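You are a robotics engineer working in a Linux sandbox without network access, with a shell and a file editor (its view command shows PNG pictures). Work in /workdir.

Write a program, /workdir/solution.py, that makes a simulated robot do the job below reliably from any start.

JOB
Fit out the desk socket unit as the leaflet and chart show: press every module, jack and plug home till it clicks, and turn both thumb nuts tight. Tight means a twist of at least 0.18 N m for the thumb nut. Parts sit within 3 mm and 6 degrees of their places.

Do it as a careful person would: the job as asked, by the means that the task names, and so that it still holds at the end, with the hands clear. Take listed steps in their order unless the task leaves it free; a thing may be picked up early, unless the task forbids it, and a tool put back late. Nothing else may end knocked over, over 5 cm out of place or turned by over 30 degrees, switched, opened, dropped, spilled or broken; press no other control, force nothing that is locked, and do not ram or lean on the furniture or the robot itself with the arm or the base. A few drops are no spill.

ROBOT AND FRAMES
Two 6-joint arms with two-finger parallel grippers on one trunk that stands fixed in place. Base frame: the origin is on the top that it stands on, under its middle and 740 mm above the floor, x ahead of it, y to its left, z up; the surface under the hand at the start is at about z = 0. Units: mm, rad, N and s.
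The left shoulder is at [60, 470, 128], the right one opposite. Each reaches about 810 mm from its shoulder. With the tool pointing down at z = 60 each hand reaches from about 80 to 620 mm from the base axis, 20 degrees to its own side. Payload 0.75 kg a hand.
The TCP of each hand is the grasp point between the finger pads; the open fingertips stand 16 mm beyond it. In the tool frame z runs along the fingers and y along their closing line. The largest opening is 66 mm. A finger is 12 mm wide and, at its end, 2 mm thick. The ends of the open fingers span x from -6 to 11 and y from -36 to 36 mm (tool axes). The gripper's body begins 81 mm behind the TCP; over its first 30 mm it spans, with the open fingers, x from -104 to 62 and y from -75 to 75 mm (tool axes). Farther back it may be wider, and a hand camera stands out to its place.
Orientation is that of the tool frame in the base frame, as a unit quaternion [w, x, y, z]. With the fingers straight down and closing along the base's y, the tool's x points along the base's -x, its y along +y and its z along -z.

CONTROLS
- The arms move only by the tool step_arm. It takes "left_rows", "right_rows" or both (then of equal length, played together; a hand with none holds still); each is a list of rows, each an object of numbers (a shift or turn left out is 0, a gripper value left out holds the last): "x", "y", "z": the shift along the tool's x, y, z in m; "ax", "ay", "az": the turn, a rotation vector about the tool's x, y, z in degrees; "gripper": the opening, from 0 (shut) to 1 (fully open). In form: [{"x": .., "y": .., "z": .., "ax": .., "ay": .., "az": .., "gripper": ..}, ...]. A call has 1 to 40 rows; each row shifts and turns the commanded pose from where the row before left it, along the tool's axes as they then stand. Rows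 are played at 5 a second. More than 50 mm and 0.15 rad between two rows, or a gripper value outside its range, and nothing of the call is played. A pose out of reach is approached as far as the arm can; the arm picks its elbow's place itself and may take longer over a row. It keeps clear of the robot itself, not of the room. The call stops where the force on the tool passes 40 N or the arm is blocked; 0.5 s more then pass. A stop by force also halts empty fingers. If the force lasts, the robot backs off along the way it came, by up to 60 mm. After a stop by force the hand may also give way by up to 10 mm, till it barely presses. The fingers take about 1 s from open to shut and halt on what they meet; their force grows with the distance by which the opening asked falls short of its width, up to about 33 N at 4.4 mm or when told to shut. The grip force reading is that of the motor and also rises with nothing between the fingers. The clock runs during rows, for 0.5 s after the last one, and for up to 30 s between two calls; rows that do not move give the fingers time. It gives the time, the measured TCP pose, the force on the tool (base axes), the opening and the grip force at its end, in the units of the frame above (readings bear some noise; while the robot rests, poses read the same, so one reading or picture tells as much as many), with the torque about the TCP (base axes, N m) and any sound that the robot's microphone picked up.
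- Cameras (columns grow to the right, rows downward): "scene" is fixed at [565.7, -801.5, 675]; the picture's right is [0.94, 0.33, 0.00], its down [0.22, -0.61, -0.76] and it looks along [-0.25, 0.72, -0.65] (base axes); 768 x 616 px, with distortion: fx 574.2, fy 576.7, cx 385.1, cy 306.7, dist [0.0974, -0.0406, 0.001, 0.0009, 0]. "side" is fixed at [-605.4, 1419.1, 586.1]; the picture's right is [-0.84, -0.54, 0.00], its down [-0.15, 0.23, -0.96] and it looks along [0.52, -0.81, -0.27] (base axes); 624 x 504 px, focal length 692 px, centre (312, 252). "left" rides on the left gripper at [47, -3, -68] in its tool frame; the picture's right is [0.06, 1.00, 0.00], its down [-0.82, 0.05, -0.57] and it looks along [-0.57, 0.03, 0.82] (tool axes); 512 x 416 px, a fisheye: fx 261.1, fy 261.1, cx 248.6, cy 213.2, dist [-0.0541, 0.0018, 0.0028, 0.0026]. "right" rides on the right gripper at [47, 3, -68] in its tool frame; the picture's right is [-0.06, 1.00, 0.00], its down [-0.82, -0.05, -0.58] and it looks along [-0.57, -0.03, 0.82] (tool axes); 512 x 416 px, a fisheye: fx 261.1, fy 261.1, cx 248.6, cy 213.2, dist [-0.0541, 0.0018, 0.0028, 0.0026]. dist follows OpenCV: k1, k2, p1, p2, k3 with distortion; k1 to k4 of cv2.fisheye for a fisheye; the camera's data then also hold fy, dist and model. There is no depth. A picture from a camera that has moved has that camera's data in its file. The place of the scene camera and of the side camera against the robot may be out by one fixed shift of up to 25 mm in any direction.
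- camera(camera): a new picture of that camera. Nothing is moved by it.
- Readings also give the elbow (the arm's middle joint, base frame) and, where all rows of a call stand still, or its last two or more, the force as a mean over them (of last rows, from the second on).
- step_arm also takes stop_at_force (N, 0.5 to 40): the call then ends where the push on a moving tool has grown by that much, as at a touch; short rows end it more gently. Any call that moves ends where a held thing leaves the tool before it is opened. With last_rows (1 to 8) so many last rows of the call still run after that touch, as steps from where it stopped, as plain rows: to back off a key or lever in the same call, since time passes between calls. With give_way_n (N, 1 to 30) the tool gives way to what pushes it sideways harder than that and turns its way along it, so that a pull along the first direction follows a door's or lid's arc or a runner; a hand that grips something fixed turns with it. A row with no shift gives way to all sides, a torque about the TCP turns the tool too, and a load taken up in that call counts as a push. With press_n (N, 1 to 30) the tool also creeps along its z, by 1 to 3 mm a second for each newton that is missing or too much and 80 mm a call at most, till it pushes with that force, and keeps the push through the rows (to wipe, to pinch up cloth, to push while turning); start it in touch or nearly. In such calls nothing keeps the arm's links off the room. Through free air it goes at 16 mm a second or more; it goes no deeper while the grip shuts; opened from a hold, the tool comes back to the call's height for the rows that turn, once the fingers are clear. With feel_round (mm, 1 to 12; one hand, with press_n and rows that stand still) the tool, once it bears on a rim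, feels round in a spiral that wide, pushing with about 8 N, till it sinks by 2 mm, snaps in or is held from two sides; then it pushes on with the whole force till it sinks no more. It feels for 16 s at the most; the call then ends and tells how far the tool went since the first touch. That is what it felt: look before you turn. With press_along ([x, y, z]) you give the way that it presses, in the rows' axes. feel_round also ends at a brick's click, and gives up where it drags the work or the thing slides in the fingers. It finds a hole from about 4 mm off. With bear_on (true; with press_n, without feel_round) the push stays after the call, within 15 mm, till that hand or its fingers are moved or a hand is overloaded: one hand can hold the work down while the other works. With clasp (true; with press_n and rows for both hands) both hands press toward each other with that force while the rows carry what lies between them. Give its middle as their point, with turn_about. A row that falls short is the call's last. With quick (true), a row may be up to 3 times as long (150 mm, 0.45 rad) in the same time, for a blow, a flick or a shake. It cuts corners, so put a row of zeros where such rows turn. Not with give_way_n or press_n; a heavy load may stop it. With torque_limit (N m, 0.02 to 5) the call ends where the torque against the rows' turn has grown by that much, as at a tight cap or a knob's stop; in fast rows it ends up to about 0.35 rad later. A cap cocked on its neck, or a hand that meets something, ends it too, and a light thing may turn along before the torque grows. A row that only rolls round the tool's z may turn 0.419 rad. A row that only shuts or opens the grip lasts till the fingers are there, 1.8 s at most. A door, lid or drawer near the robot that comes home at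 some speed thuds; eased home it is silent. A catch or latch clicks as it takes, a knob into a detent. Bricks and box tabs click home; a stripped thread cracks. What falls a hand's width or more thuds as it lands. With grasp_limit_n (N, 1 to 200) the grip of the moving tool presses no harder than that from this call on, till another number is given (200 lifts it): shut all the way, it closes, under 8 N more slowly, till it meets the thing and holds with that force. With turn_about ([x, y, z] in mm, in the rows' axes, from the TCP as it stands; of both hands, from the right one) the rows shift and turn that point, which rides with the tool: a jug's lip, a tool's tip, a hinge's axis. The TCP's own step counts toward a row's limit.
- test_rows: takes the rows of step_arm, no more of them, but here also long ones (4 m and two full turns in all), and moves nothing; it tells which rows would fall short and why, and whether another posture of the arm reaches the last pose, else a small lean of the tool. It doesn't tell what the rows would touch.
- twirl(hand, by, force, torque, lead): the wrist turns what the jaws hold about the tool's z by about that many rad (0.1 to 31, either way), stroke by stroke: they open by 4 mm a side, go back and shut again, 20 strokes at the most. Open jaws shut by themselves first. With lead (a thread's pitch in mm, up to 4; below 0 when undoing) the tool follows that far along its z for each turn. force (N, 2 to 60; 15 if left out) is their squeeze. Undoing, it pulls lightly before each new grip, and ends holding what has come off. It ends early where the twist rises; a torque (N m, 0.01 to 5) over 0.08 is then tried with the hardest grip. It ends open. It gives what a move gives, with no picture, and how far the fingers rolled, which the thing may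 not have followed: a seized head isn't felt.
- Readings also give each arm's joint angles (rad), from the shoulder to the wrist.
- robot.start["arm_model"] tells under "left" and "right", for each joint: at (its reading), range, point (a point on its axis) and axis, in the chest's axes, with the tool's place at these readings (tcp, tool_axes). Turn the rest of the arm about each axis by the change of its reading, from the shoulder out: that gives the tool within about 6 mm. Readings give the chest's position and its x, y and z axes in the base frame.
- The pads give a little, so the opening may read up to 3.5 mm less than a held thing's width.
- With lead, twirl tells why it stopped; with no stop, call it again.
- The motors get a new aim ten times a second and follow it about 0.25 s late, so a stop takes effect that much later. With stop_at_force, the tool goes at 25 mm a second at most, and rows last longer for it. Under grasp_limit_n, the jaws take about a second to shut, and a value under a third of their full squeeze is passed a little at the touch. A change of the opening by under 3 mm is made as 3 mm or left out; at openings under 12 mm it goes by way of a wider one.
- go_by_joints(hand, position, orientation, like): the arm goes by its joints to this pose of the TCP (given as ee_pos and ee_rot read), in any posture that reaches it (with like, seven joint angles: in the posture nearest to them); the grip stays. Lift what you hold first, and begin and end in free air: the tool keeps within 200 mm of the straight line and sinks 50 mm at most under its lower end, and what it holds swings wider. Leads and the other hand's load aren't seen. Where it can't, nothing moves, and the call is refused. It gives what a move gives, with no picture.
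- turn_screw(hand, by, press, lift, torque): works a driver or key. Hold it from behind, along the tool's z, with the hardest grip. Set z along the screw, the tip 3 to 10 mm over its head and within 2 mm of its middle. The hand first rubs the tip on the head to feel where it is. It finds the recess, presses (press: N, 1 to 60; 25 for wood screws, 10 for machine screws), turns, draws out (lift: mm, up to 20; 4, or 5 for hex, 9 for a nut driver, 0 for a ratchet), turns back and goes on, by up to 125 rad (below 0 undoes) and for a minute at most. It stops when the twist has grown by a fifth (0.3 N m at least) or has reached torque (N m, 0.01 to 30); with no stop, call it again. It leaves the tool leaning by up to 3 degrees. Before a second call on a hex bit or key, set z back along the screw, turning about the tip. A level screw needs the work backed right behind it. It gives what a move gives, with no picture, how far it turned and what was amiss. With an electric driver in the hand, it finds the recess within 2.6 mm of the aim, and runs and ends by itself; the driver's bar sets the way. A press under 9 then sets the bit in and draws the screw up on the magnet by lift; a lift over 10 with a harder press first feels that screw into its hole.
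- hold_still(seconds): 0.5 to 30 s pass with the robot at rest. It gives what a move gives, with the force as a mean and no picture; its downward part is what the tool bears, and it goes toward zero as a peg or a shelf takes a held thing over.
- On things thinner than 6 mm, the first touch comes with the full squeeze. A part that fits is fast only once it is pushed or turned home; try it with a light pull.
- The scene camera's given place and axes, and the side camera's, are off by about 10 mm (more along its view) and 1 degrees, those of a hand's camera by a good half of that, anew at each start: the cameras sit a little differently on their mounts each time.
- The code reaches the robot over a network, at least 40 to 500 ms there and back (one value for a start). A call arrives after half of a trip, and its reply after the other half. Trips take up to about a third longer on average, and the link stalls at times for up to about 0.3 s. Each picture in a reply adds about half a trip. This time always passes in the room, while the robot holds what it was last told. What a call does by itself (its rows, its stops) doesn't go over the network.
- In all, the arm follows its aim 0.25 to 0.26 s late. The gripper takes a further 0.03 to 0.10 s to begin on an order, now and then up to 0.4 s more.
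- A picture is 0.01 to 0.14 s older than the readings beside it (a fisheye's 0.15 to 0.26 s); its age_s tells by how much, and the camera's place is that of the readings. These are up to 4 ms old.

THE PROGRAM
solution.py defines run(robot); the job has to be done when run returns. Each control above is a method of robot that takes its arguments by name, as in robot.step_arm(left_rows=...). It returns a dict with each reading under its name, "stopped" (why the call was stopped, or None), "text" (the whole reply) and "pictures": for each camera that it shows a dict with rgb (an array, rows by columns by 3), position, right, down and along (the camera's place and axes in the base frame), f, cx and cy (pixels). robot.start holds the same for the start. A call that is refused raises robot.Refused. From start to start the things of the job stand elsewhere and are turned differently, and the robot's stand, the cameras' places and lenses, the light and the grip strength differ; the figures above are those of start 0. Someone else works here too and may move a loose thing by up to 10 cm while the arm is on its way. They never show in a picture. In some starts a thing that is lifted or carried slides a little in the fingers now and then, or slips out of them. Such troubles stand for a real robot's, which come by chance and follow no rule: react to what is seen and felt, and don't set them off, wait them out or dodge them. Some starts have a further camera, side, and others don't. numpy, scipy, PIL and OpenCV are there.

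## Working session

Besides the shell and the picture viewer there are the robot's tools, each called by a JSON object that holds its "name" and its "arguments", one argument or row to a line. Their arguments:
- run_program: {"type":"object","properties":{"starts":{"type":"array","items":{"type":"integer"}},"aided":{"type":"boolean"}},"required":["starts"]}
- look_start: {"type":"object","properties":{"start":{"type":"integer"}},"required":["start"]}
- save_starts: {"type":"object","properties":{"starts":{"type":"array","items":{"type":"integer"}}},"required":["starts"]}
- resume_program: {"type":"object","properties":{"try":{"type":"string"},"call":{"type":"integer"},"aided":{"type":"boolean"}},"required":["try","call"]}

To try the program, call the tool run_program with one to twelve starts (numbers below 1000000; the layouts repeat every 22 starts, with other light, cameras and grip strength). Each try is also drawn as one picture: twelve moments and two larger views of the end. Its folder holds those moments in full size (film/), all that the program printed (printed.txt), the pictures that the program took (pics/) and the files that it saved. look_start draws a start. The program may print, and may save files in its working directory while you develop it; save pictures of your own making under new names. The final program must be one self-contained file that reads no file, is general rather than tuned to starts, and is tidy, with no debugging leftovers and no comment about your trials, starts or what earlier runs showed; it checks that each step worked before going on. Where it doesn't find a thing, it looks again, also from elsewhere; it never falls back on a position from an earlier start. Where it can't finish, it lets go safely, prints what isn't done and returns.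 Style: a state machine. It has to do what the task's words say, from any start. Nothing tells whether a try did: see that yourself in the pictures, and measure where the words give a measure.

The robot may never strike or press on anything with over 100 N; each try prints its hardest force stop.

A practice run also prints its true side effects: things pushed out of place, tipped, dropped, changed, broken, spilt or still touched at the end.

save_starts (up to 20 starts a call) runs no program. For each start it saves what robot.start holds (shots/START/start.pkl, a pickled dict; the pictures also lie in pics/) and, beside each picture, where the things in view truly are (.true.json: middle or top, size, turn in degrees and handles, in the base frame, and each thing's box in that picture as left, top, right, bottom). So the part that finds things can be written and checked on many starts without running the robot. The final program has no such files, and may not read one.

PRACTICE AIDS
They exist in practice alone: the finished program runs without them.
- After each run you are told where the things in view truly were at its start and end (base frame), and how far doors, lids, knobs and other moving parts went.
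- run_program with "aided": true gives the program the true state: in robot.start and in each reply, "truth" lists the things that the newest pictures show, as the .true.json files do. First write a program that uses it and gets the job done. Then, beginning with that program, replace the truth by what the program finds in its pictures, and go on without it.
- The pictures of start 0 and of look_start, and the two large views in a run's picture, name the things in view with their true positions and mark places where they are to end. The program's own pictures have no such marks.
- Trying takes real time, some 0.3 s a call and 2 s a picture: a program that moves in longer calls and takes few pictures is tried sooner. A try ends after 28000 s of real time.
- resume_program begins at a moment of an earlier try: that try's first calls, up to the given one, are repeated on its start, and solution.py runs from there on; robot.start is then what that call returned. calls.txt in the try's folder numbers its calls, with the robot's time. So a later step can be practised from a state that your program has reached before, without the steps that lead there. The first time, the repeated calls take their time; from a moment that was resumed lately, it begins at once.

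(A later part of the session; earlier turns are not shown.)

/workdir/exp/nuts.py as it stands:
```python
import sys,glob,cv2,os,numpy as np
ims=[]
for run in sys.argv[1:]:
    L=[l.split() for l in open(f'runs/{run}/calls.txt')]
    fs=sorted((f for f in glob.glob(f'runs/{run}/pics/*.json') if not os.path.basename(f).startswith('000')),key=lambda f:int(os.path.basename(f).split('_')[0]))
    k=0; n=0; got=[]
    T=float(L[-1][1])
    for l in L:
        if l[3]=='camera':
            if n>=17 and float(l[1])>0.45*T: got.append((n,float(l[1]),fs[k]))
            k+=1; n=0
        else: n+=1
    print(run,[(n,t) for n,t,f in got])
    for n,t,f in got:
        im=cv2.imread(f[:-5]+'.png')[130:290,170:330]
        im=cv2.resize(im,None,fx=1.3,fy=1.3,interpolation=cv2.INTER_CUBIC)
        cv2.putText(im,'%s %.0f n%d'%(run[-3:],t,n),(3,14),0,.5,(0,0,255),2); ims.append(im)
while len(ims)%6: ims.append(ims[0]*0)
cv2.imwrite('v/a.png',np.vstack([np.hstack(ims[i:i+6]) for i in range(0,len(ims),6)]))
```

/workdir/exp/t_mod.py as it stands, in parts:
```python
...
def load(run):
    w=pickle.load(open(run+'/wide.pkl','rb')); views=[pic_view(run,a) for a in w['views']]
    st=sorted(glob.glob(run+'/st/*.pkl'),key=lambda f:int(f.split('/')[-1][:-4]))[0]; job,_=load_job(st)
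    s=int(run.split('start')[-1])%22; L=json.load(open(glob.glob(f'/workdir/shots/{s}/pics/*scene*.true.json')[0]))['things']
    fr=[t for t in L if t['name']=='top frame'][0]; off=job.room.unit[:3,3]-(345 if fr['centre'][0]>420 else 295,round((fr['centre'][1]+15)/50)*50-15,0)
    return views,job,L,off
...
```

{"name": "run_program", "arguments": {
  "starts": [126,136,137,138,139,140,141,142,143,144,145,146]
}}

```text
start 126: the program ran to its end; ended at 1622 s after 492 calls; force stops 0; side effects: none; picture: runs/046_start126/film.png
truly, at the start (base frame, mm): top frame middle [395.0, 35.0, 17.0], turned -90.0 degrees; switch module middle [45.0, -121.0, 24.0], turned 76.0 degrees; socket module middle [261.0, 482.0, 21.0], turned 140.0 degrees; socket module middle [131.0, -287.0, 21.0], turned -150.0 degrees; charging module middle [248.0, 360.0, 21.0], turned 19.0 degrees; jack carrier middle [235.0, -350.0, 21.0], turned -178.0 degrees; jack carrier middle [360.0, 410.0, 21.0], turned -120.0 degrees; blank module middle [72.0, 304.0, 21.0], turned -164.0 degrees; network jack middle [108.0, 97.0, 9.0], turned 156.0 degrees; video jack middle [251.0, 287.0, 9.0], turned -83.0 degrees; network jack middle [106.0, 14.0, 9.0], turned 112.0 degrees; audio jack middle [315.0, 301.0, 9.0], turned -167.0 degrees; memory stick middle [185.0, 55.0, 40.0], turned -90.0 degrees; receiver dongle middle [152.0, 189.0, 4.0], turned 21.0 degrees; video dongle middle [185.0, -45.0, 50.0], turned -90.0 degrees; phone charger middle [242.0, 25.0, 12.0], turned 173.0 degrees
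truly, at the end (base frame, mm): top frame middle [395.0, 35.0, 17.0], turned -90.0 degrees; switch module middle [295.0, 179.0, 32.0], turned -90.0 degrees; socket module middle [295.0, 131.0, 29.0], turned 90.0 degrees; socket module middle [295.0, 83.0, 29.0], turned 90.0 degrees; charging module middle [295.0, 35.0, 29.0], turned -90.0 degrees; jack carrier middle [295.0, -13.0, 29.0], turned -90.0 degrees; jack carrier middle [295.0, -61.0, 29.0], turned -90.0 degrees; blank module middle [295.0, -115.0, 52.0], turned 0.0 degrees; network jack middle [108.0, 97.0, 9.0], turned 156.0 degrees; video jack middle [251.0, 287.0, 9.0], turned -83.0 degrees; network jack middle [106.0, 14.0, 9.0], turned 112.0 degrees; audio jack middle [315.0, 301.0, 9.0], turned -167.0 degrees; memory stick middle [185.0, 55.0, 40.0], turned -90.0 degrees; receiver dongle middle [152.0, 189.0, 4.0], turned 21.0 degrees; video dongle middle [185.0, -45.0, 50.0], turned -90.0 degrees; phone charger middle [242.0, 25.0, 12.0], turned 173.0 degrees
264 s, insert blank module: it does not go in
Not done: blank module, purple jack, green jack, yellow jack, orange jack, top frame, left thumb nut, right thumb nut, safety plug, charger, receiver, memory stick, video dongle

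start 136: the program ran to its end; ended at 2489 s after 1035 calls; force stops 0; side effects: none; picture: runs/046_start136/film.png
truly, at the start (base frame, mm): top frame middle [395.0, 35.0, 17.0], turned -90.0 degrees; switch module middle [94.0, -28.0, 24.0], turned 169.0 degrees; socket module middle [263.0, 332.0, 21.0], turned -46.0 degrees; socket module middle [53.0, -294.0, 21.0], turned -121.0 degrees; charging module middle [103.0, 174.0, 21.0], turned 13.0 degrees; jack carrier middle [224.0, -127.0, 21.0], turned -178.0 degrees; jack carrier middle [83.0, 323.0, 21.0], turned 105.0 degrees; blank module middle [340.0, 434.0, 21.0], turned -66.0 degrees; network jack middle [345.0, 362.0, 9.0], turned 125.0 degrees; video jack middle [295.0, 266.0, 11.0], turned 176.0 degrees; network jack middle [393.0, 288.0, 9.0], turned -106.0 degrees; audio jack middle [113.0, -129.0, 9.0], turned -170.0 degrees; memory stick middle [185.0, 55.0, 40.0], turned -90.0 degrees; receiver dongle middle [220.0, -292.0, 4.0], turned 131.0 degrees; video dongle middle [185.0, -45.0, 50.0], turned -90.0 degrees; phone charger middle [239.0, -20.0, 12.0], turned 173.0 degrees
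truly, at the end (base frame, mm): top frame middle [295.0, 36.0, 43.0], turned -90.0 degrees; switch module middle [295.0, 179.0, 32.0], turned -90.0 degrees; socket module middle [295.0, 131.0, 29.0], turned -90.0 degrees; socket module middle [295.0, 83.0, 29.0], turned 90.0 degrees; charging module middle [295.0, 35.0, 29.0], turned -90.0 degrees; jack carrier middle [295.0, -13.0, 29.0], turned -90.0 degrees; jack carrier middle [295.0, -61.0, 29.0], turned -90.0 degrees; blank module middle [295.0, -109.0, 29.0], turned 90.0 degrees; network jack middle [307.0, -61.0, 47.0], turned 90.0 degrees; video jack middle [307.0, -13.0, 47.0], turned 90.0 degrees; network jack middle [284.0, -61.0, 47.0], turned 90.0 degrees; audio jack middle [284.0, -13.0, 47.0], turned -90.0 degrees; memory stick middle [305.0, 36.0, 66.0], turned 89.0 degrees; receiver dongle middle [283.0, 35.0, 57.0], turned 90.0 degrees; video dongle middle [307.0, -12.0, 87.0], turned 91.0 degrees; phone charger middle [295.0, 132.0, 63.0], turned 90.0 degrees
487 s, insert white carrier: it does not go in
2176 s, take receiver: the fingers did not shut on it as they should
2207 s, take receiver: the fingers did not shut on it as they should
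Every part has clicked home and both thumb nuts are tight.

start 137: the program ran to its end; ended at 2687 s after 1289 calls; force stops 0; side effects: none; picture: runs/046_start137/film.png
truly, at the start (base frame, mm): top frame middle [395.0, 35.0, 17.0], turned -90.0 degrees; switch module middle [107.0, -59.0, 24.0], turned -38.0 degrees; socket module middle [13.0, 163.0, 21.0], turned 82.0 degrees; socket module middle [409.0, -355.0, 21.0], turned -34.0 degrees; charging module middle [395.0, 393.0, 21.0], turned 170.0 degrees; jack carrier middle [119.0, -283.0, 21.0], turned 68.0 degrees; jack carrier middle [293.0, 310.0, 21.0], turned -118.0 degrees; blank module middle [388.0, 300.0, 21.0], turned 1.0 degrees; network jack middle [442.0, 81.0, 9.0], turned 88.0 degrees; video jack middle [52.0, 67.0, 9.0], turned 55.0 degrees; network jack middle [120.0, 168.0, 9.0], turned 24.0 degrees; audio jack middle [286.0, 78.0, 13.0], turned -178.0 degrees; memory stick middle [185.0, 55.0, 40.0], turned -90.0 degrees; receiver dongle middle [159.0, 338.0, 4.0], turned 138.0 degrees; video dongle middle [185.0, -45.0, 50.0], turned -90.0 degrees; phone charger middle [344.0, -300.0, 12.0], turned -179.0 degrees
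truly, at the end (base frame, mm): top frame middle [395.0, 35.0, 17.0], turned -90.0 degrees; switch module middle [295.0, 179.0, 32.0], turned -90.0 degrees; socket module middle [295.0, 131.0, 29.0], turned -90.0 degrees; socket module middle [295.0, 83.0, 29.0], turned 90.0 degrees; charging module middle [295.0, 35.0, 29.0], turned -90.0 degrees; jack carrier middle [295.0, -13.0, 29.0], turned -90.0 degrees; jack carrier middle [295.0, -61.0, 29.0], turned -90.0 degrees; blank module middle [295.0, -109.0, 29.0], turned 90.0 degrees; network jack middle [306.0, -61.0, 47.0], turned 91.0 degrees; video jack middle [57.0, 20.0, 10.0], turned -61.0 degrees; network jack middle [284.0, -61.0, 47.0], turned 90.0 degrees; audio jack middle [283.0, -13.0, 47.0], turned -90.0 degrees; memory stick middle [184.0, 56.0, 40.0], turned -90.0 degrees; receiver dongle middle [159.0, 338.0, 4.0], turned 138.0 degrees; video dongle middle [185.0, -45.0, 50.0], turned -90.0 degrees; phone charger middle [344.0, -300.0, 12.0], turned -179.0 degrees
s, take purple jack: a move was cut short: out of reach
2202 s, take purple jack: a move was cut short: out of reach
2215 s, take purple jack: a move was cut short: out of reach
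2228 s, take purple jack: a move was cut short: out of reach
2238 s, take purple jack: a move was cut short: out of reach
2250 s, take purple jack: a move was cut short: out of reach
2261 s, take purple jack: a move was cut short: out of reach
2274 s, take purple jack: a move was cut short: out of reach
2286 s, take purple jack: a move was cut short: out of reach
2299 s, take purple jack: a move was cut short: out of reach
2312 s, take purple jack: a move was cut short: out of reach
2325 s, take purple jack: a move was cut short: out of reach
2337 s, take purple jack: a move was cut short: out of reach
2353 s, take purple jack: a move was cut short: out of reach
2366 s, take purple jack: a move was cut short: out of reach
2379 s, take purple jack: a move was cut short: out of reach
2391 s, take purple jack: a move was cut short: out of reach
2404 s, take purple jack: a move was cut short: out of reach
2416 s, take purple jack: a move was cut short: out of reach
2430 s, take purple jack: a move was cut short: out of reach
2442 s, take purple jack: a move was cut short: out of reach
2454 s, take purple jack: a move was cut short: out of reach
2467 s, take purple jack: a move was cut short: out of reach
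2480 s, take purple jack: a move was cut short: out of reach
2493 s, take purple jack: a move was cut short: out of reach
2506 s, take purple jack: a move was cut short: out of reach
2519 s, take purple jack: a move was cut short: out of reach
2532 s, take purple jack: a move was cut short: out of reach
2546 s, take purple jack: a move was cut short: out of reach
2558 s, take purple jack: a move was cut short: out of reach
2571 s, take purple jack: a move was cut short: out of reach
2584 s, take purple jack: a move was cut short: out of reach
2597 s, take purple jack: a move was cut short: out of reach
2610 s, take purple jack: a move was cut short: out of reach
2623 s, take purple jack: a move was cut short: out of reach
2635 s, take purple jack: a move was cut short: out of reach
2648 s, take purple jack: a move was cut short: out of reach
2662 s, take purple jack: a move was cut short: out of reach
2678 s, take purple jack: a move was cut short: out of reach
Not done: purple jack, top frame, left thumb nut, right thumb nut, safety plug, charger, receiver, memory stick, video dongle

start 138: the program ran to its end; ended at 3479 s after 1432 calls; force stops 0; side effects: none; picture: runs/046_start138/film.png
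truly, at the start (base frame, mm): top frame middle [443.0, -15.0, 17.0], turned -91.0 degrees; switch module middle [239.0, -367.0, 24.0], turned -1.0 degrees; socket module middle [289.0, 299.0, 21.0], turned 139.0 degrees; socket module middle [325.0, -336.0, 21.0], turned -90.0 degrees; charging module middle [161.0, 350.0, 21.0], turned 110.0 degrees; jack carrier middle [339.0, -518.0, 21.0], turned 12.0 degrees; jack carrier middle [284.0, -20.0, 21.0], turned -171.0 degrees; blank module middle [255.0, 451.0, 21.0], turned 122.0 degrees; network jack middle [425.0, 234.0, 9.0], turned 96.0 degrees; video jack middle [180.0, -14.0, 9.0], turned -1.0 degrees; network jack middle [286.0, -90.0, 9.0], turned -21.0 degrees; audio jack middle [429.0, 401.0, 9.0], turned -51.0 degrees; memory stick middle [235.0, 5.0, 40.0], turned -90.0 degrees; receiver dongle middle [386.0, -30.0, 4.0], turned 180.0 degrees; video dongle middle [235.0, -95.0, 50.0], turned -90.0 degrees; phone charger middle [404.0, -346.0, 12.0], turned -25.0 degrees
truly, at the end (base frame, mm): top frame middle [345.0, -14.0, 43.0], turned -90.0 degrees; switch module middle [345.0, 129.0, 32.0], turned -90.0 degrees; socket module middle [345.0, 81.0, 29.0], turned -90.0 degrees; socket module middle [345.0, 33.0, 29.0], turned 90.0 degrees; charging module middle [345.0, -15.0, 29.0], turned -90.0 degrees; jack carrier middle [345.0, -63.0, 29.0], turned -90.0 degrees; jack carrier middle [345.0, -111.0, 29.0], turned -90.0 degrees; blank module middle [345.0, -159.0, 29.0], turned 0.0 degrees; network jack middle [357.0, -111.0, 47.0], turned -89.0 degrees; video jack middle [357.0, -63.0, 47.0], turned -90.0 degrees; network jack middle [334.0, -111.0, 47.0], turned -90.0 degrees; audio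 jack middle [334.0, -63.0, 47.0], turned 90.0 degrees; memory stick middle [357.0, -15.0, 66.0], turned 90.0 degrees; receiver dongle middle [334.0, -15.0, 57.0], turned 90.0 degrees; video dongle middle [356.0, -62.0, 87.0], turned -90.0 degrees; phone charger middle [345.0, 81.0, 63.0], turned 90.0 degrees
219 s, take white socket: it is no longer there
908 s, take orange jack: the fingers were held up
1545 s, check_hold orange jack: a thing left the fingers
2426 s, take receiver: the fingers did not shut on it as they should
2566 s, approach memory stick: it is no longer there
2883 s, insert memory stick: it does not go in
2952 s, insert memory stick: it does not go in
3072 s, insert memory stick: it does not go in
3204 s, insert memory stick: it does not go in
3406 s, insert memory stick: it does not go in
Every part has clicked home and both thumb nuts are tight.

start 139: the program ran to its end; ended at 2440 s after 1123 calls; force stops 0; side effects: none; picture: runs/046_start139/film.png
truly, at the start (base frame, mm): top frame middle [445.0, -65.0, 17.0], turned -90.0 degrees; switch module middle [131.0, -194.0, 24.0], turned 153.0 degrees; socket module middle [234.0, 404.0, 21.0], turned -168.0 degrees; socket module middle [8.0, -253.0, 21.0], turned 103.0 degrees; charging module middle [350.0, 312.0, 21.0], turned 45.0 degrees; jack carrier middle [226.0, -514.0, 21.0], turned -14.0 degrees; jack carrier middle [323.0, 201.0, 21.0], turned -155.0 degrees; blank module middle [212.0, 300.0, 21.0], turned -124.0 degrees; network jack middle [480.0, 203.0, 9.0], turned 21.0 degrees; video jack middle [286.0, -200.0, 9.0], turned -24.0 degrees; network jack middle [427.0, 193.0, 9.0], turned 73.0 degrees; audio jack middle [126.0, 184.0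, 9.0], turned 47.0 degrees; memory stick middle [235.0, -45.0, 40.0], turned -90.0 degrees; receiver dongle middle [392.0, -311.0, 4.0], turned 129.0 degrees; video dongle middle [235.0, -145.0, 50.0], turned -90.0 degrees; phone charger middle [342.0, -312.0, 13.0], turned -167.0 degrees
truly, at the end (base frame, mm): top frame middle [345.0, -64.0, 43.0], turned -90.0 degrees; switch module middle [345.0, 79.0, 32.0], turned 90.0 degrees; socket module middle [345.0, 31.0, 29.0], turned -90.0 degrees; socket module middle [345.0, -17.0, 29.0], turned 90.0 degrees; charging module middle [345.0, -65.0, 29.0], turned -90.0 degrees; jack carrier middle [345.0, -113.0, 29.0], turned -90.0 degrees; jack carrier middle [345.0, -161.0, 29.0], turned -90.0 degrees; blank module middle [345.0, -209.0, 29.0], turned 90.0 degrees; network jack middle [356.0, -161.0, 47.0], turned -90.0 degrees; video jack middle [357.0, -113.0, 47.0], turned -90.0 degrees; network jack middle [334.0, -161.0, 47.0], turned 90.0 degrees; audio jack middle [334.0, -113.0, 47.0], turned -89.0 degrees; memory stick middle [356.0, -65.0, 66.0], turned 90.0 degrees; receiver dongle middle [333.0, -65.0, 57.0], turned 90.0 degrees; video dongle middle [356.0, -113.0, 87.0], turned 91.0 degrees; phone charger middle [345.0, 31.0, 63.0], turned -90.0 degrees
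297 s, insert red socket: a thing left the fingers
356 s, insert red socket: a thing left the fingers
1638 s, take left thumb nut: a thing left the fingers
2137 s, take receiver: the fingers did not shut on it as they should
Every part has clicked home and both thumb nuts are tight.

start 140: the program ran to its end; ended at 2382 s after 1061 calls; force stops 0; side effects: none; picture: runs/046_start140/film.png
truly, at the start (base frame, mm): top frame middle [445.0, -15.0, 17.0], turned -90.0 degrees; switch module middle [275.0, -157.0, 24.0], turned 1.0 degrees; socket module middle [345.0, 360.0, 21.0], turned 113.0 degrees; socket module middle [249.0, -357.0, 21.0], turned 165.0 degrees; charging module middle [153.0, 53.0, 21.0], turned 88.0 degrees; jack carrier middle [225.0, -442.0, 21.0], turned 94.0 degrees; jack carrier middle [123.0, 205.0, 21.0], turned 145.0 degrees; blank module middle [191.0, 339.0, 21.0], turned 161.0 degrees; network jack middle [283.0, -3.0, 9.0], turned 32.0 degrees; video jack middle [133.0, -32.0, 9.0], turned -136.0 degrees; network jack middle [334.0, 251.0, 9.0], turned 94.0 degrees; audio jack middle [205.0, 274.0, 9.0], turned -113.0 degrees; memory stick middle [235.0, 5.0, 40.0], turned -90.0 degrees; receiver dongle middle [132.0, -314.0, 4.0], turned 138.0 degrees; video dongle middle [235.0, -95.0, 50.0], turned -90.0 degrees; phone charger middle [321.0, -397.0, 12.0], turned -173.0 degrees
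truly, at the end (base frame, mm): top frame middle [345.0, -16.0, 43.0], turned -90.0 degrees; switch module middle [345.0, 129.0, 32.0], turned -90.0 degrees; socket module middle [345.0, 81.0, 29.0], turned 90.0 degrees; socket module middle [345.0, 33.0, 29.0], turned 90.0 degrees; charging module middle [345.0, -15.0, 29.0], turned -91.0 degrees; jack carrier middle [345.0, -63.0, 29.0], turned -90.0 degrees; jack carrier middle [345.0, -111.0, 29.0], turned -90.0 degrees; blank module middle [345.0, -159.0, 29.0], turned 90.0 degrees; network jack middle [357.0, -111.0, 47.0], turned -90.0 degrees; video jack middle [357.0, -63.0, 47.0], turned 91.0 degrees; network jack middle [334.0, -111.0, 47.0], turned 90.0 degrees; audio jack middle [334.0, -63.0, 47.0], turned -90.0 degrees; memory stick middle [356.0, -15.0, 66.0], turned 89.0 degrees; receiver dongle middle [334.0, -14.0, 57.0], turned -90.0 degrees; video dongle middle [356.0, -64.0, 87.0], turned -90.0 degrees; phone charger middle [345.0, 81.0, 63.0], turned 90.0 degrees
193 s, take charging module: a thing left the fingers
Every part has clicked home and both thumb nuts are tight.

start 141: the program ran to its end; ended at 2373 s after 995 calls; force stops 0; side effects: none; picture: runs/046_start141/film.png
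truly, at the start (base frame, mm): top frame middle [445.0, -15.0, 17.0], turned -90.0 degrees; switch module middle [501.0, -368.0, 24.0], turned -7.0 degrees; socket module middle [426.0, 462.0, 21.0], turned -61.0 degrees; socket module middle [467.0, -270.0, 21.0], turned 98.0 degrees; charging module middle [286.0, 314.0, 21.0], turned 149.0 degrees; jack carrier middle [387.0, -425.0, 21.0], turned -179.0 degrees; jack carrier middle [142.0, 159.0, 21.0], turned -179.0 degrees; blank module middle [429.0, 344.0, 21.0], turned -114.0 degrees; network jack middle [136.0, 95.0, 9.0], turned -122.0 degrees; video jack middle [205.0, 367.0, 9.0], turned 13.0 degrees; network jack middle [156.0, -175.0, 9.0], turned -14.0 degrees; audio jack middle [378.0, 252.0, 9.0], turned -45.0 degrees; memory stick middle [235.0, 5.0, 40.0], turned -90.0 degrees; receiver dongle middle [195.0, 21.0, 4.0], turned -114.0 degrees; video dongle middle [235.0, -95.0, 50.0], turned -90.0 degrees; phone charger middle [126.0, -286.0, 12.0], turned -135.0 degrees
truly, at the end (base frame, mm): top frame middle [345.0, -15.0, 43.0], turned -90.0 degrees; switch module middle [345.0, 129.0, 32.0], turned 90.0 degrees; socket module middle [345.0, 81.0, 29.0], turned -90.0 degrees; socket module middle [345.0, 33.0, 29.0], turned 90.0 degrees; charging module middle [345.0, -15.0, 29.0], turned -90.0 degrees; jack carrier middle [345.0, -63.0, 29.0], turned -90.0 degrees; jack carrier middle [345.0, -111.0, 29.0], turned -90.0 degrees; blank module middle [345.0, -159.0, 29.0], turned 180.0 degrees; network jack middle [357.0, -111.0, 47.0], turned -91.0 degrees; video jack middle [357.0, -63.0, 47.0], turned -90.0 degrees; network jack middle [334.0, -111.0, 47.0], turned -90.0 degrees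; audio jack middle [334.0, -63.0, 47.0], turned -90.0 degrees; memory stick middle [356.0, -14.0, 66.0], turned -90.0 degrees; receiver dongle middle [333.0, -15.0, 57.0], turned -91.0 degrees; video dongle middle [357.0, -62.0, 87.0], turned -90.0 degrees; phone charger middle [345.0, 81.0, 63.0], turned -90.0 degrees
Every part has clicked home and both thumb nuts are tight.

start 142: the program ran to its end; ended at 2482 s after 1089 calls; force stops 0; side effects: none; picture: runs/046_start142/film.png
truly, at the start (base frame, mm): top frame middle [395.0, -65.0, 17.0], turned -90.0 degrees; switch module middle [62.0, -233.0, 24.0], turned 56.0 degrees; socket module middle [408.0, 209.0, 21.0], turned 161.0 degrees; socket module middle [347.0, -420.0, 21.0], turned -12.0 degrees; charging module middle [307.0, 323.0, 21.0], turned 120.0 degrees; jack carrier middle [257.0, -449.0, 21.0], turned -79.0 degrees; jack carrier middle [189.0, 330.0, 21.0], turned 130.0 degrees; blank module middle [18.0, 114.0, 21.0], turned -28.0 degrees; network jack middle [287.0, 217.0, 9.0], turned 86.0 degrees; video jack middle [231.0, 90.0, 9.0], turned -86.0 degrees; network jack middle [230.0, 37.0, 9.0], turned -86.0 degrees; audio jack middle [239.0, -44.0, 9.0], turned 158.0 degrees; memory stick middle [185.0, -45.0, 40.0], turned -90.0 degrees; receiver dongle middle [452.0, -221.0, 4.0], turned -121.0 degrees; video dongle middle [185.0, -145.0, 50.0], turned -90.0 degrees; phone charger middle [371.0, -339.0, 12.0], turned -90.0 degrees
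truly, at the end (base frame, mm): top frame middle [295.0, -66.0, 43.0], turned -90.0 degrees; switch module middle [295.0, 79.0, 32.0], turned 90.0 degrees; socket module middle [295.0, 31.0, 29.0], turned 90.0 degrees; socket module middle [295.0, -17.0, 29.0], turned 90.0 degrees; charging module middle [295.0, -65.0, 29.0], turned -90.0 degrees; jack carrier middle [295.0, -113.0, 29.0], turned -90.0 degrees; jack carrier middle [295.0, -161.0, 29.0], turned -91.0 degrees; blank module middle [295.0, -209.0, 29.0], turned -90.0 degrees; network jack middle [306.0, -161.0, 47.0], turned 90.0 degrees; video jack middle [307.0, -113.0, 47.0], turned -90.0 degrees; network jack middle [284.0, -161.0, 47.0], turned 90.0 degrees; audio jack middle [284.0, -113.0, 47.0], turned 90.0 degrees; memory stick middle [306.0, -65.0, 66.0], turned 90.0 degrees; receiver dongle middle [284.0, -65.0, 57.0], turned -90.0 degrees; video dongle middle [306.0, -113.0, 87.0], turned -90.0 degrees; phone charger middle [295.0, 32.0, 63.0], turned -90.0 degrees
400 s, insert charging module: it does not go in
Every part has clicked home and both thumb nuts are tight.

start 143: the program ran to its end; ended at 2651 s after 1173 calls; force stops 0; side effects: none; picture: runs/046_start143/film.png
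truly, at the start (base frame, mm): top frame middle [445.0, -15.0, 17.0], turned -90.0 degrees; switch module middle [222.0, -453.0, 24.0], turned -139.0 degrees; socket module middle [316.0, 254.0, 21.0], turned -40.0 degrees; socket module middle [507.0, -474.0, 21.0], turned 46.0 degrees; charging module middle [351.0, 330.0, 21.0], turned -98.0 degrees; jack carrier middle [336.0, -360.0, 21.0], turned 59.0 degrees; jack carrier middle [35.0, 183.0, 21.0], turned -27.0 degrees; blank module middle [471.0, 460.0, 21.0], turned -71.0 degrees; network jack middle [434.0, 322.0, 9.0], turned 81.0 degrees; video jack middle [292.0, 69.0, 9.0], turned -104.0 degrees; network jack middle [96.0, 343.0, 9.0], turned 152.0 degrees; audio jack middle [488.0, 236.0, 9.0], turned -173.0 degrees; memory stick middle [235.0, 5.0, 40.0], turned -90.0 degrees; receiver dongle middle [390.0, -50.0, 4.0], turned -19.0 degrees; video dongle middle [235.0, -95.0, 50.0], turned -90.0 degrees; phone charger middle [140.0, 67.0, 12.0], turned -67.0 degrees
truly, at the end (base frame, mm): top frame middle [345.0, -15.0, 43.0], turned -90.0 degrees; switch module middle [345.0, 129.0, 32.0], turned 90.0 degrees; socket module middle [345.0, 81.0, 29.0], turned -90.0 degrees; socket module middle [345.0, 33.0, 29.0], turned -90.0 degrees; charging module middle [345.0, -15.0, 29.0], turned -90.0 degrees; jack carrier middle [345.0, -63.0, 29.0], turned -90.0 degrees; jack carrier middle [345.0, -111.0, 29.0], turned -90.0 degrees; blank module middle [345.0, -159.0, 29.0], turned 0.0 degrees; network jack middle [356.0, -111.0, 47.0], turned 91.0 degrees; video jack middle [357.0, -63.0, 47.0], turned -90.0 degrees; network jack middle [334.0, -111.0, 47.0], turned -90.0 degrees; audio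 jack middle [334.0, -63.0, 47.0], turned 90.0 degrees; memory stick middle [356.0, -15.0, 66.0], turned -91.0 degrees; receiver dongle middle [334.0, -15.0, 57.0], turned 90.0 degrees; video dongle middle [356.0, -63.0, 87.0], turned -90.0 degrees; phone charger middle [345.0, 81.0, 63.0], turned 90.0 degrees
565 s, take red socket: a thing left the fingers
Every part has clicked home and both thumb nuts are tight.

start 144: the program ran to its end; ended at 2685 s after 1194 calls; force stops 0; side effects: none; picture: runs/046_start144/film.png
truly, at the start (base frame, mm): top frame middle [445.0, -15.0, 17.0], turned -90.0 degrees; switch module middle [85.0, -245.0, 24.0], turned 37.0 degrees; socket module middle [247.0, 336.0, 21.0], turned 155.0 degrees; socket module middle [226.0, -381.0, 21.0], turned -103.0 degrees; charging module middle [386.0, 340.0, 21.0], turned -156.0 degrees; jack carrier middle [371.0, -366.0, 21.0], turned -102.0 degrees; jack carrier middle [134.0, 214.0, 21.0], turned 94.0 degrees; blank module middle [456.0, 427.0, 21.0], turned 16.0 degrees; network jack middle [198.0, 93.0, 9.0], turned -28.0 degrees; video jack middle [140.0, 87.0, 9.0], turned -169.0 degrees; network jack middle [379.0, 250.0, 9.0], turned -50.0 degrees; audio jack middle [305.0, 184.0, 9.0], turned -9.0 degrees; memory stick middle [235.0, 5.0, 40.0], turned -90.0 degrees; receiver dongle middle [330.0, -247.0, 5.0], turned -42.0 degrees; video dongle middle [235.0, -95.0, 50.0], turned -90.0 degrees; phone charger middle [126.0, -73.0, 12.0], turned 123.0 degrees
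truly, at the end (base frame, mm): top frame middle [345.0, -15.0, 43.0], turned -90.0 degrees; switch module middle [345.0, 129.0, 32.0], turned -90.0 degrees; socket module middle [345.0, 81.0, 29.0], turned -90.0 degrees; socket module middle [345.0, 33.0, 29.0], turned 90.0 degrees; charging module middle [345.0, -15.0, 29.0], turned -90.0 degrees; jack carrier middle [345.0, -63.0, 29.0], turned -90.0 degrees; jack carrier middle [345.0, -111.0, 29.0], turned -90.0 degrees; blank module middle [345.0, -159.0, 29.0], turned 90.0 degrees; network jack middle [356.0, -111.0, 47.0], turned 91.0 degrees; video jack middle [357.0, -63.0, 47.0], turned 90.0 degrees; network jack middle [334.0, -111.0, 47.0], turned 90.0 degrees; audio jack middle [334.0, -63.0, 47.0], turned -90.0 degrees; memory stick middle [356.0, -15.0, 66.0], turned 90.0 degrees; receiver dongle middle [334.0, -16.0, 57.0], turned -89.0 degrees; video dongle middle [357.0, -62.0, 87.0], turned -89.0 degrees; phone charger middle [345.0, 82.0, 63.0], turned 90.0 degrees
307 s, insert white socket: it does not go in
2286 s, insert charger: it does not go in
Every part has clicked home and both thumb nuts are tight.

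start 145: the program ran to its end; ended at 2383 s after 1074 calls; force stops 0; side effects: none; picture: runs/046_start145/film.png
truly, at the start (base frame, mm): top frame middle [445.0, -15.0, 17.0], turned -90.0 degrees; switch module middle [422.0, -379.0, 24.0], turned -48.0 degrees; socket module middle [396.0, 250.0, 21.0], turned -48.0 degrees; socket module middle [315.0, -316.0, 21.0], turned -137.0 degrees; charging module middle [42.0, 163.0, 21.0], turned -129.0 degrees; jack carrier middle [151.0, -194.0, 21.0], turned -169.0 degrees; jack carrier middle [236.0, 313.0, 21.0], turned -165.0 degrees; blank module middle [378.0, 458.0, 21.0], turned 36.0 degrees; network jack middle [249.0, 374.0, 9.0], turned 134.0 degrees; video jack middle [419.0, 339.0, 9.0], turned -65.0 degrees; network jack middle [159.0, -107.0, 9.0], turned -145.0 degrees; audio jack middle [299.0, 141.0, 9.0], turned 9.0 degrees; memory stick middle [235.0, 5.0, 40.0], turned -90.0 degrees; receiver dongle middle [372.0, -242.0, 4.0], turned -6.0 degrees; video dongle middle [235.0, -95.0, 50.0], turned -90.0 degrees; phone charger middle [85.0, -87.0, 12.0], turned 139.0 degrees
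truly, at the end (base frame, mm): top frame middle [345.0, -15.0, 43.0], turned -90.0 degrees; switch module middle [345.0, 129.0, 32.0], turned 90.0 degrees; socket module middle [345.0, 81.0, 29.0], turned -90.0 degrees; socket module middle [345.0, 33.0, 29.0], turned 90.0 degrees; charging module middle [345.0, -15.0, 29.0], turned -90.0 degrees; jack carrier middle [345.0, -63.0, 29.0], turned -90.0 degrees; jack carrier middle [345.0, -111.0, 29.0], turned -90.0 degrees; blank module middle [345.0, -159.0, 29.0], turned 90.0 degrees; network jack middle [357.0, -111.0, 47.0], turned -90.0 degrees; video jack middle [357.0, -63.0, 47.0], turned 90.0 degrees; network jack middle [334.0, -111.0, 47.0], turned 90.0 degrees; audio jack middle [334.0, -63.0, 47.0], turned -90.0 degrees; memory stick middle [356.0, -15.0, 66.0], turned 88.0 degrees; receiver dongle middle [334.0, -15.0, 57.0], turned -90.0 degrees; video dongle middle [357.0, -62.0, 87.0], turned 90.0 degrees; phone charger middle [345.0, 81.0, 63.0], turned -90.0 degrees
214 s, insert charging module: it does not go in
460 s, insert white carrier: it does not go in
520 s, approach red socket: it is no longer there
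1872 s, take charger: the fingers did not shut on it as they should
2322 s, insert video dongle: it does not go in
Every part has clicked home and both thumb nuts are tight.

start 146: the program ran to its end; ended at 2531 s after 1071 calls; force stops 0; side effects: none; picture: runs/046_start146/film.png
truly, at the start (base frame, mm): top frame middle [445.0, -15.0, 17.0], turned -90.0 degrees; switch module middle [302.0, -496.0, 24.0], turned -64.0 degrees; socket module middle [391.0, 333.0, 21.0], turned -116.0 degrees; socket module middle [93.0, -290.0, 21.0], turned 73.0 degrees; charging module middle [71.0, 181.0, 21.0], turned -129.0 degrees; jack carrier middle [483.0, -293.0, 21.0], turned -91.0 degrees; jack carrier middle [315.0, 279.0, 21.0], turned -6.0 degrees; blank module middle [261.0, 375.0, 21.0], turned 128.0 degrees; network jack middle [458.0, 275.0, 9.0], turned 54.0 degrees; video jack middle [509.0, 61.0, 9.0], turned -89.0 degrees; network jack middle [147.0, 205.0, 9.0], turned 157.0 degrees; audio jack middle [298.0, 29.0, 9.0], turned -83.0 degrees; memory stick middle [235.0, 5.0, 40.0], turned -90.0 degrees; receiver dongle middle [174.0, -270.0, 4.0], turned 97.0 degrees; video dongle middle [235.0, -95.0, 50.0], turned -90.0 degrees; phone charger middle [172.0, -131.0, 12.0], turned -7.0 degrees
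truly, at the end (base frame, mm): top frame middle [345.0, -15.0, 43.0], turned -90.0 degrees; switch module middle [345.0, 129.0, 32.0], turned -90.0 degrees; socket module middle [345.0, 81.0, 29.0], turned 90.0 degrees; socket module middle [345.0, 33.0, 29.0], turned 90.0 degrees; charging module middle [345.0, -15.0, 29.0], turned -90.0 degrees; jack carrier middle [345.0, -63.0, 29.0], turned -90.0 degrees; jack carrier middle [345.0, -111.0, 29.0], turned -90.0 degrees; blank module middle [345.0, -159.0, 29.0], turned -90.0 degrees; network jack middle [356.0, -111.0, 47.0], turned 90.0 degrees; video jack middle [357.0, -63.0, 47.0], turned 90.0 degrees; network jack middle [333.0, -111.0, 47.0], turned 90.0 degrees; audio jack middle [334.0, -63.0, 47.0], turned -90.0 degrees; memory stick middle [356.0, -16.0, 66.0], turned -91.0 degrees; receiver dongle middle [333.0, -15.0, 57.0], turned 89.0 degrees; video dongle middle [356.0, -63.0, 87.0], turned -89.0 degrees; phone charger middle [345.0, 82.0, 63.0], turned -90.0 degrees
Every part has clicked home and both thumb nuts are tight.
```

```bash
cd /workdir && python -m exp.at 046_start126 295,-112,45 60 150 1622 18 && cp v/a.png v/b1.png; head -20 runs/046_start137/printed.txt | cut -c1-100; python - <<'E'
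import json,glob,os,numpy as np
L=[l.split() for l in open('runs/046_start126/calls.txt')]
cams=[l for l in L if l[3]=='camera']
fs=sorted((f for f in glob.glob('runs/046_start126/pics/*.json') if not os.path.basename(f).startswith('000')),key=lambda f:int(os.path.basename(f).split('_')[0]))
for l,f in zip(cams,fs):
    t=float(l[1])
    if 190<t<520:
        d=json.load(open(f)); print(os.path.basename(f)[:-5],t,np.round(d['position']),np.round(d['along'],2))
E
```

```text
33
475 s, insert black carrier: it does not go in
1004 s, approach purple jack: it is no longer there
1119 s, approach purple jack: it is no longer there
1160 s, take purple jack: a move was cut short: out of reach
1173 s, take purple jack: a move was cut short: out of reach
1457 s, insert white carrier: it does not go in
1726 s, take purple jack: a move was cut short: out of reach
1737 s, take purple jack: a move was cut short: out of reach
1749 s, take purple jack: a move was cut short: out of reach
1760 s, take purple jack: a move was cut short: out of reach
1772 s, take purple jack: a move was cut short: out of reach
1784 s, take purple jack: a move was cut short: out of reach
1796 s, take purple jack: a move was cut short: out of reach
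1808 s, take purple jack: a move was cut short: out of reach
2123 s, take purple jack: a move was cut short: out of reach
2135 s, take purple jack: a move was cut short: out of reach
2147 s, take purple jack: a move was cut short: out of reach
2162 s, take purple jack: a move was cut short: out of reach
2174 s, take purple jack: a move was cut short: out of reach
2188 s, take purple jack: a move was cut short: out of reach
109_right 194.3 [302.  80. 165.] [-0.1  -0.23 -0.97]
114_left 204.6 [ 86. 290. 182.] [ 0.11 -0.   -0.99]
117_left 207.6 [ 81. 294. 147.] [ 0.11  0.   -0.99]
121_left 214.3 [ 75. 300. 190.] [ 0.11  0.   -0.99]
125_right 223.0 [305. -20. 243.] [ 0.35  0.48 -0.81]
126_left 223.2 [320. 130. 197.] [ 0.1  -0.56 -0.82]
132_left 236.8 [298. -99. 178.] [-0.03  0.12 -0.99]
139_left 261.2 [296. -96. 163.] [-0.01  0.07 -1.  ]
146_right 276.4 [288. -26. 229.] [ 0.53  0.55 -0.65]
147_left 276.5 [284. 124. 182.] [ 0.55 -0.53 -0.64]
152_left 289.0 [ 300. -101.  176.] [-0.05  0.15 -0.99]
163_left 317.2 [299. -80. 138.] [-0.06 -0.04 -1.  ]
166_left 322.2 [299. -61. 161.] [-0.06 -0.04 -1.  ]
169_left 326.6 [ 301. -108.  209.] [-0.02  0.18 -0.98]
171_left 330.9 [299. -16. 178.] [ 0.17 -0.2  -0.96]
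174_left 337.2 [199.  51. 180.] [ 0.38 -0.31 -0.87]
176_left 351.4 [320.  80. 180.] [-0.28 -0.22 -0.93]
179_left 355.9 [477.  -7. 198.] [-0.37 -0.04 -0.93]
182_right 369.9 [ 243. -255.  203.] [ 0.12  0.09 -0.99]
186_left 403.1 [196. 130. 182.] [ 0.34 -0.52 -0.78]
189_left 428.7 [ 304. -115.  167.] [-0.01  0.18 -0.98]
192_left 440.0 [334. -51. 150.] [-0.36 -0.49 -0.8 ]
196_right 461.1 [101. -93. 206.] [ 0.08 -0.11 -0.99]
199_left 479.3 [379. 178. 165.] [ 0.13  0.13 -0.98]
202_left 485.4 [436. 216. 151.] [-0.47 -0.37 -0.8 ]
206_right 511.1 [ 464. -305.  187.] [-0.29  0.38 -0.88]
208_right 517.5 [437.  33. 195.] [-0.24 -0.04 -0.97]
```

View /workdir/v/b1.png

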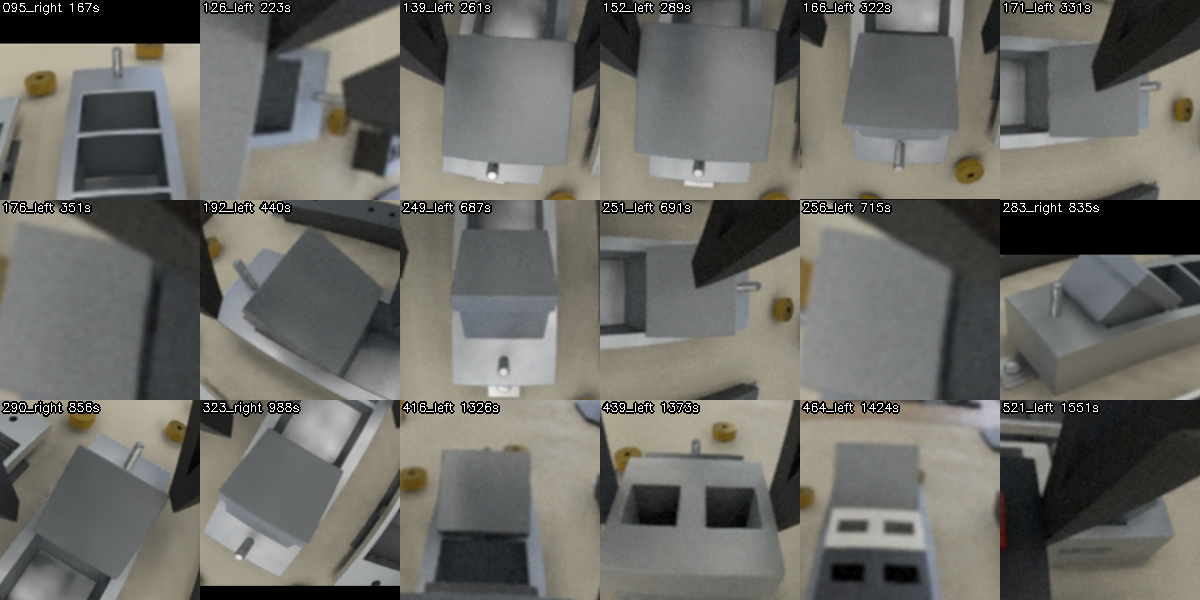

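```bash
cd /workdir && python -m exp.at 046_start137 55,45,10 75 0 2700 18 && cp v/a.png v/b1.png; python exp/nuts.py 046_start136 046_start138 046_start139 046_start140 046_start141 046_start142 046_start143 046_start144 046_start145 046_start146 >/dev/null; cp v/a.png v/b2.png; python - <<'E'
import glob,cv2,numpy as np
ims=[]
for s in (136,138,139,140,141,142,143,144,145,146):
    im=cv2.imread(sorted(glob.glob(f'runs/046_start{s}/film/*'))[-1]); h,w=im.shape[:2]
    c=cv2.resize(im[80:270,190:450],None,fx=1.6,fy=1.6,interpolation=cv2.INTER_CUBIC); cv2.putText(c,str(s),(4,16),0,.55,(0,0,255),2); ims.append(c)
while len(ims)%3: ims.append(ims[0]*0)
cv2.imwrite('v/b3.png',np.vstack([np.hstack(ims[i:i+3]) for i in range(0,len(ims),3)]))
E
```

```text
133
```

View /workdir/v/b1.png

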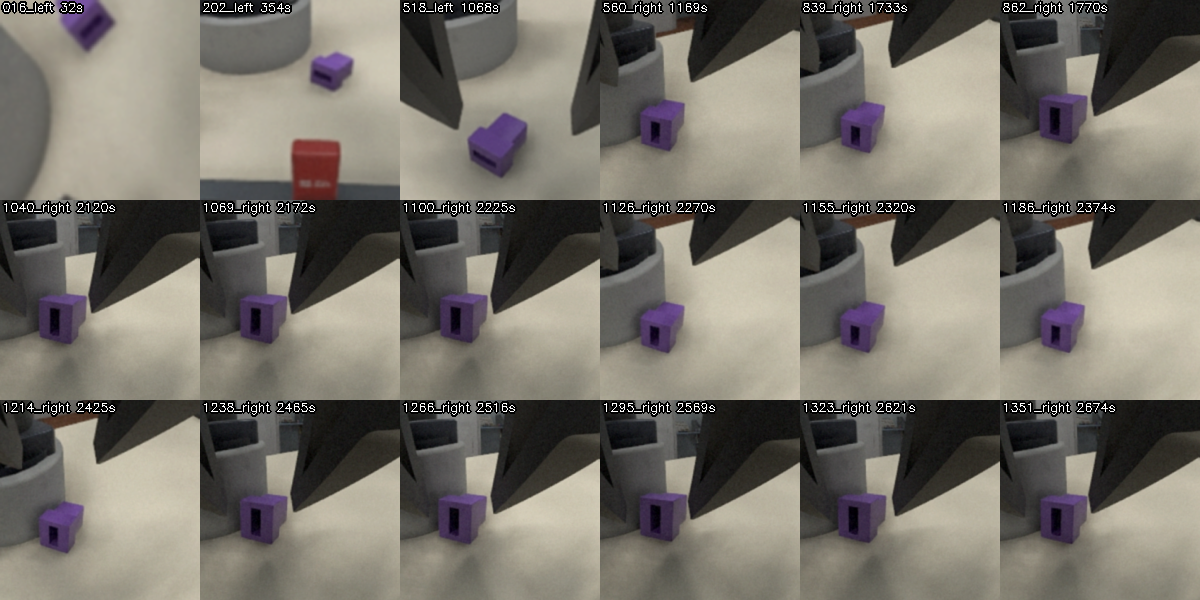

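View /workdir/v/b2.png

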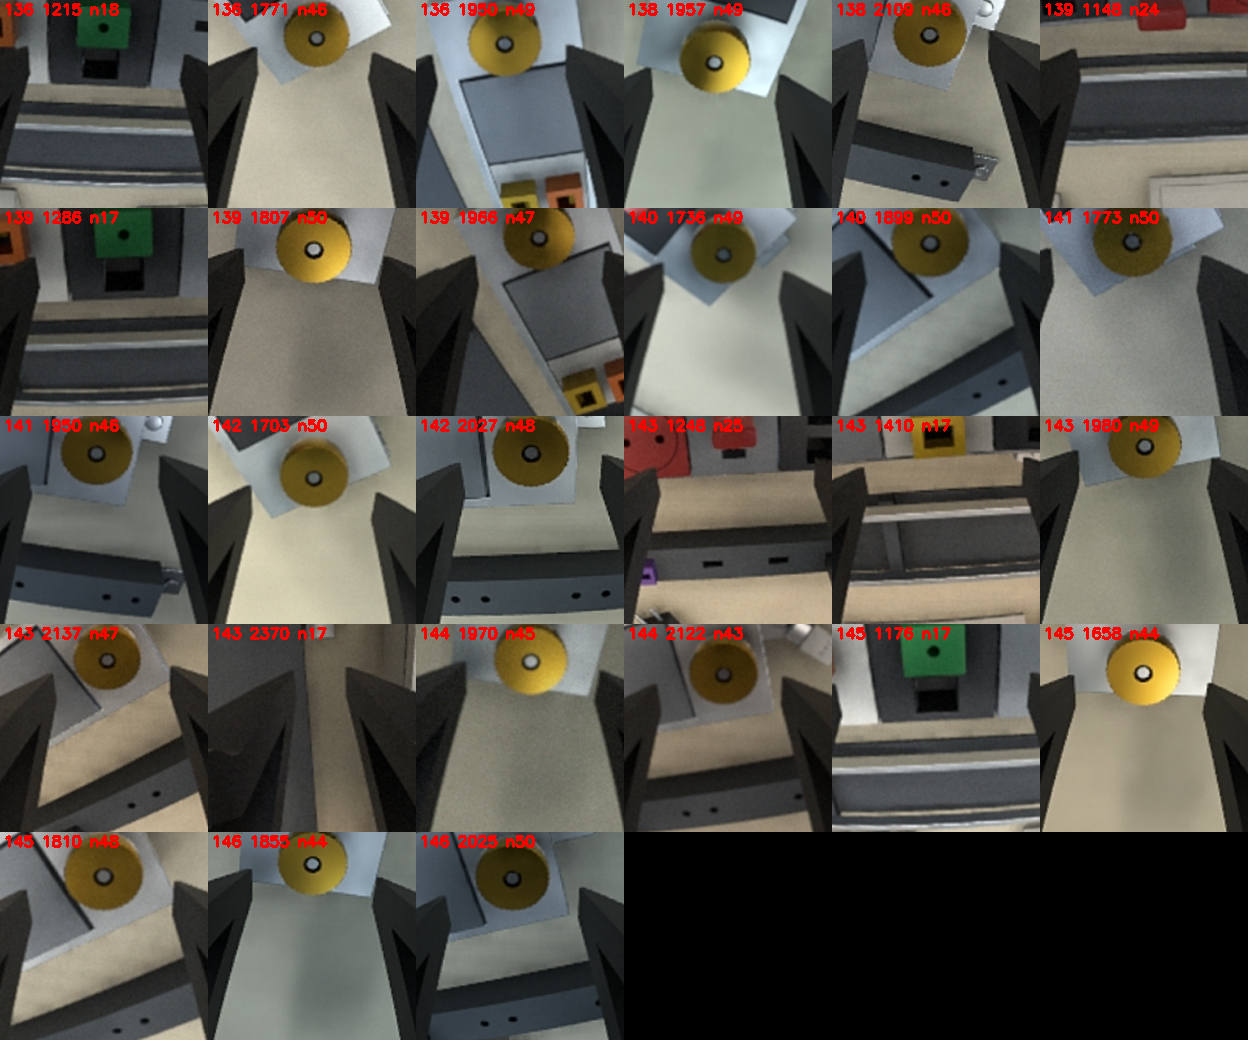

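View /workdir/v/b3.png

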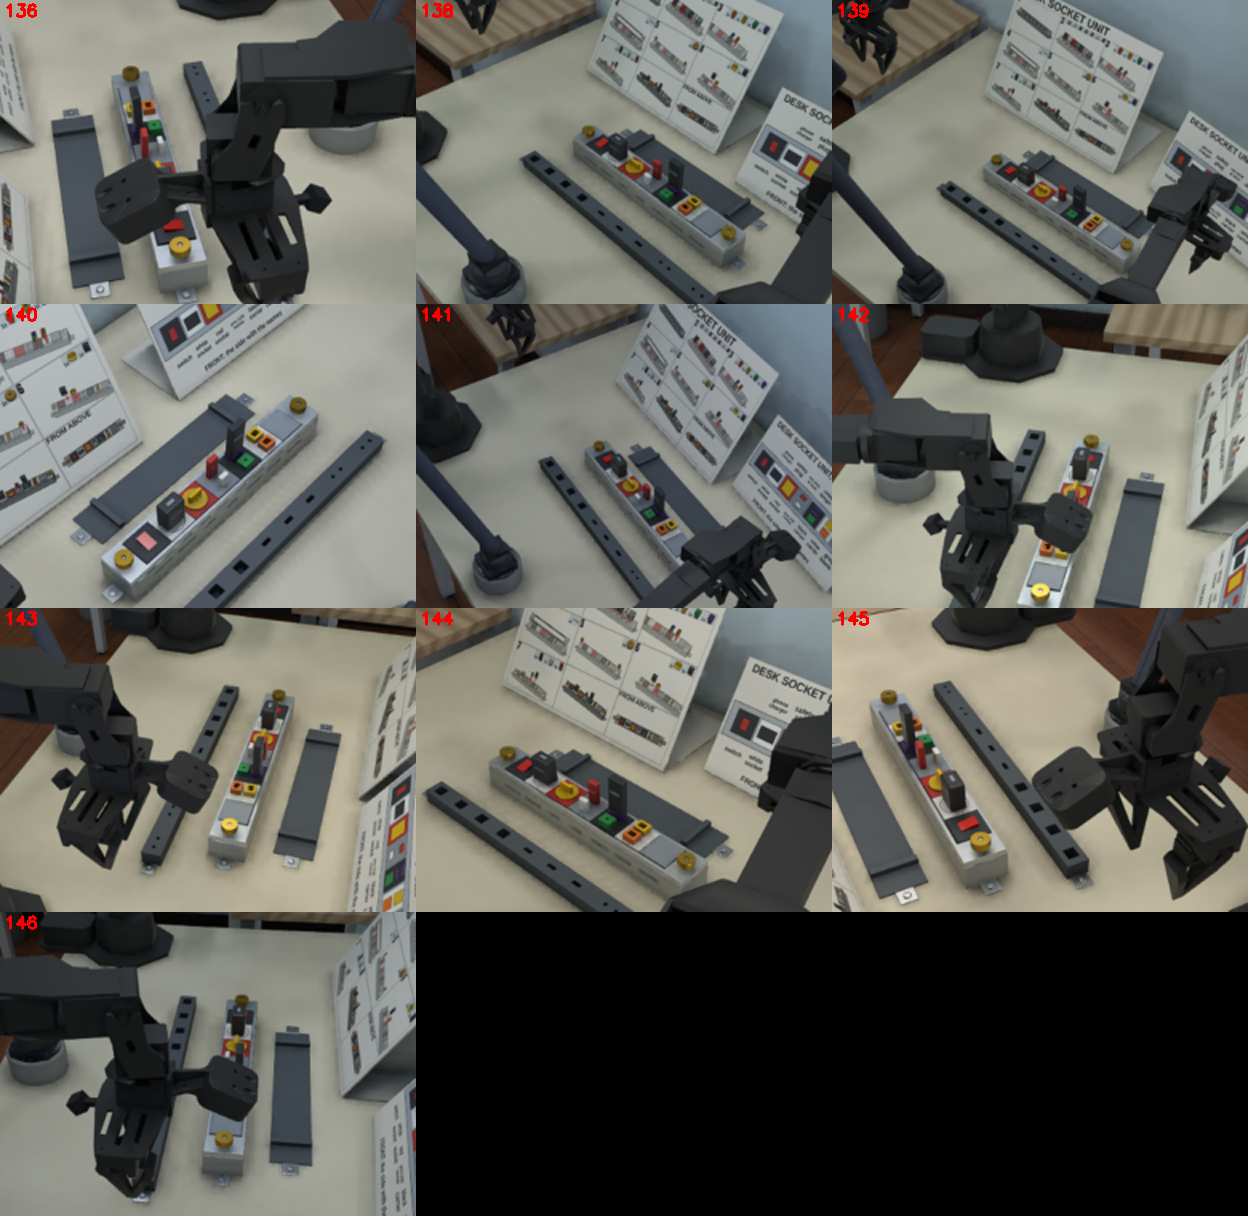

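```bash
cd /workdir && python -m exp.at 046_start136 295,83,50 45 2100 2500 6 && cp v/a.png v/c1.png && python -m exp.at 046_start146 345,33,50 45 2200 2540 6 && python - <<'E'
import cv2,numpy as np
cv2.imwrite('v/b1.png',np.vstack([cv2.imread('v/c1.png'),cv2.imread('v/a.png')]))
E
cmp solution.py old/solution_046.py && echo "solution.py is the tested file"; python exp/lint.py; grep -nE "open\(|pickle|imread|imwrite|truth|\blog\(|\bshow\(|TODO|debug|trial [0-9]|start [0-9]" solution.py | grep -v "np.log(\|math.log(" | head; grep -n "^import\|^from" solution.py; grep -c "print(" solution.py; grep -h "left the fingers" runs/046_start*/printed.txt | wc -l; grep -l "left the fingers" runs/046_start*/printed.txt
```

```text
18
20
solution.py is the tested file
unused top ['run']
unused attrs []
longest [146, 146, 147, 147, 148] 0
7:import collections
8:import contextlib
9:import enum
10:import itertools
11:import math
12:import re
14:import cv2
15:import numpy as np
16:from scipy.spatial.transform import Rotation
2
6
runs/046_start138/printed.txt
runs/046_start139/printed.txt
runs/046_start140/printed.txt
runs/046_start143/printed.txt
```

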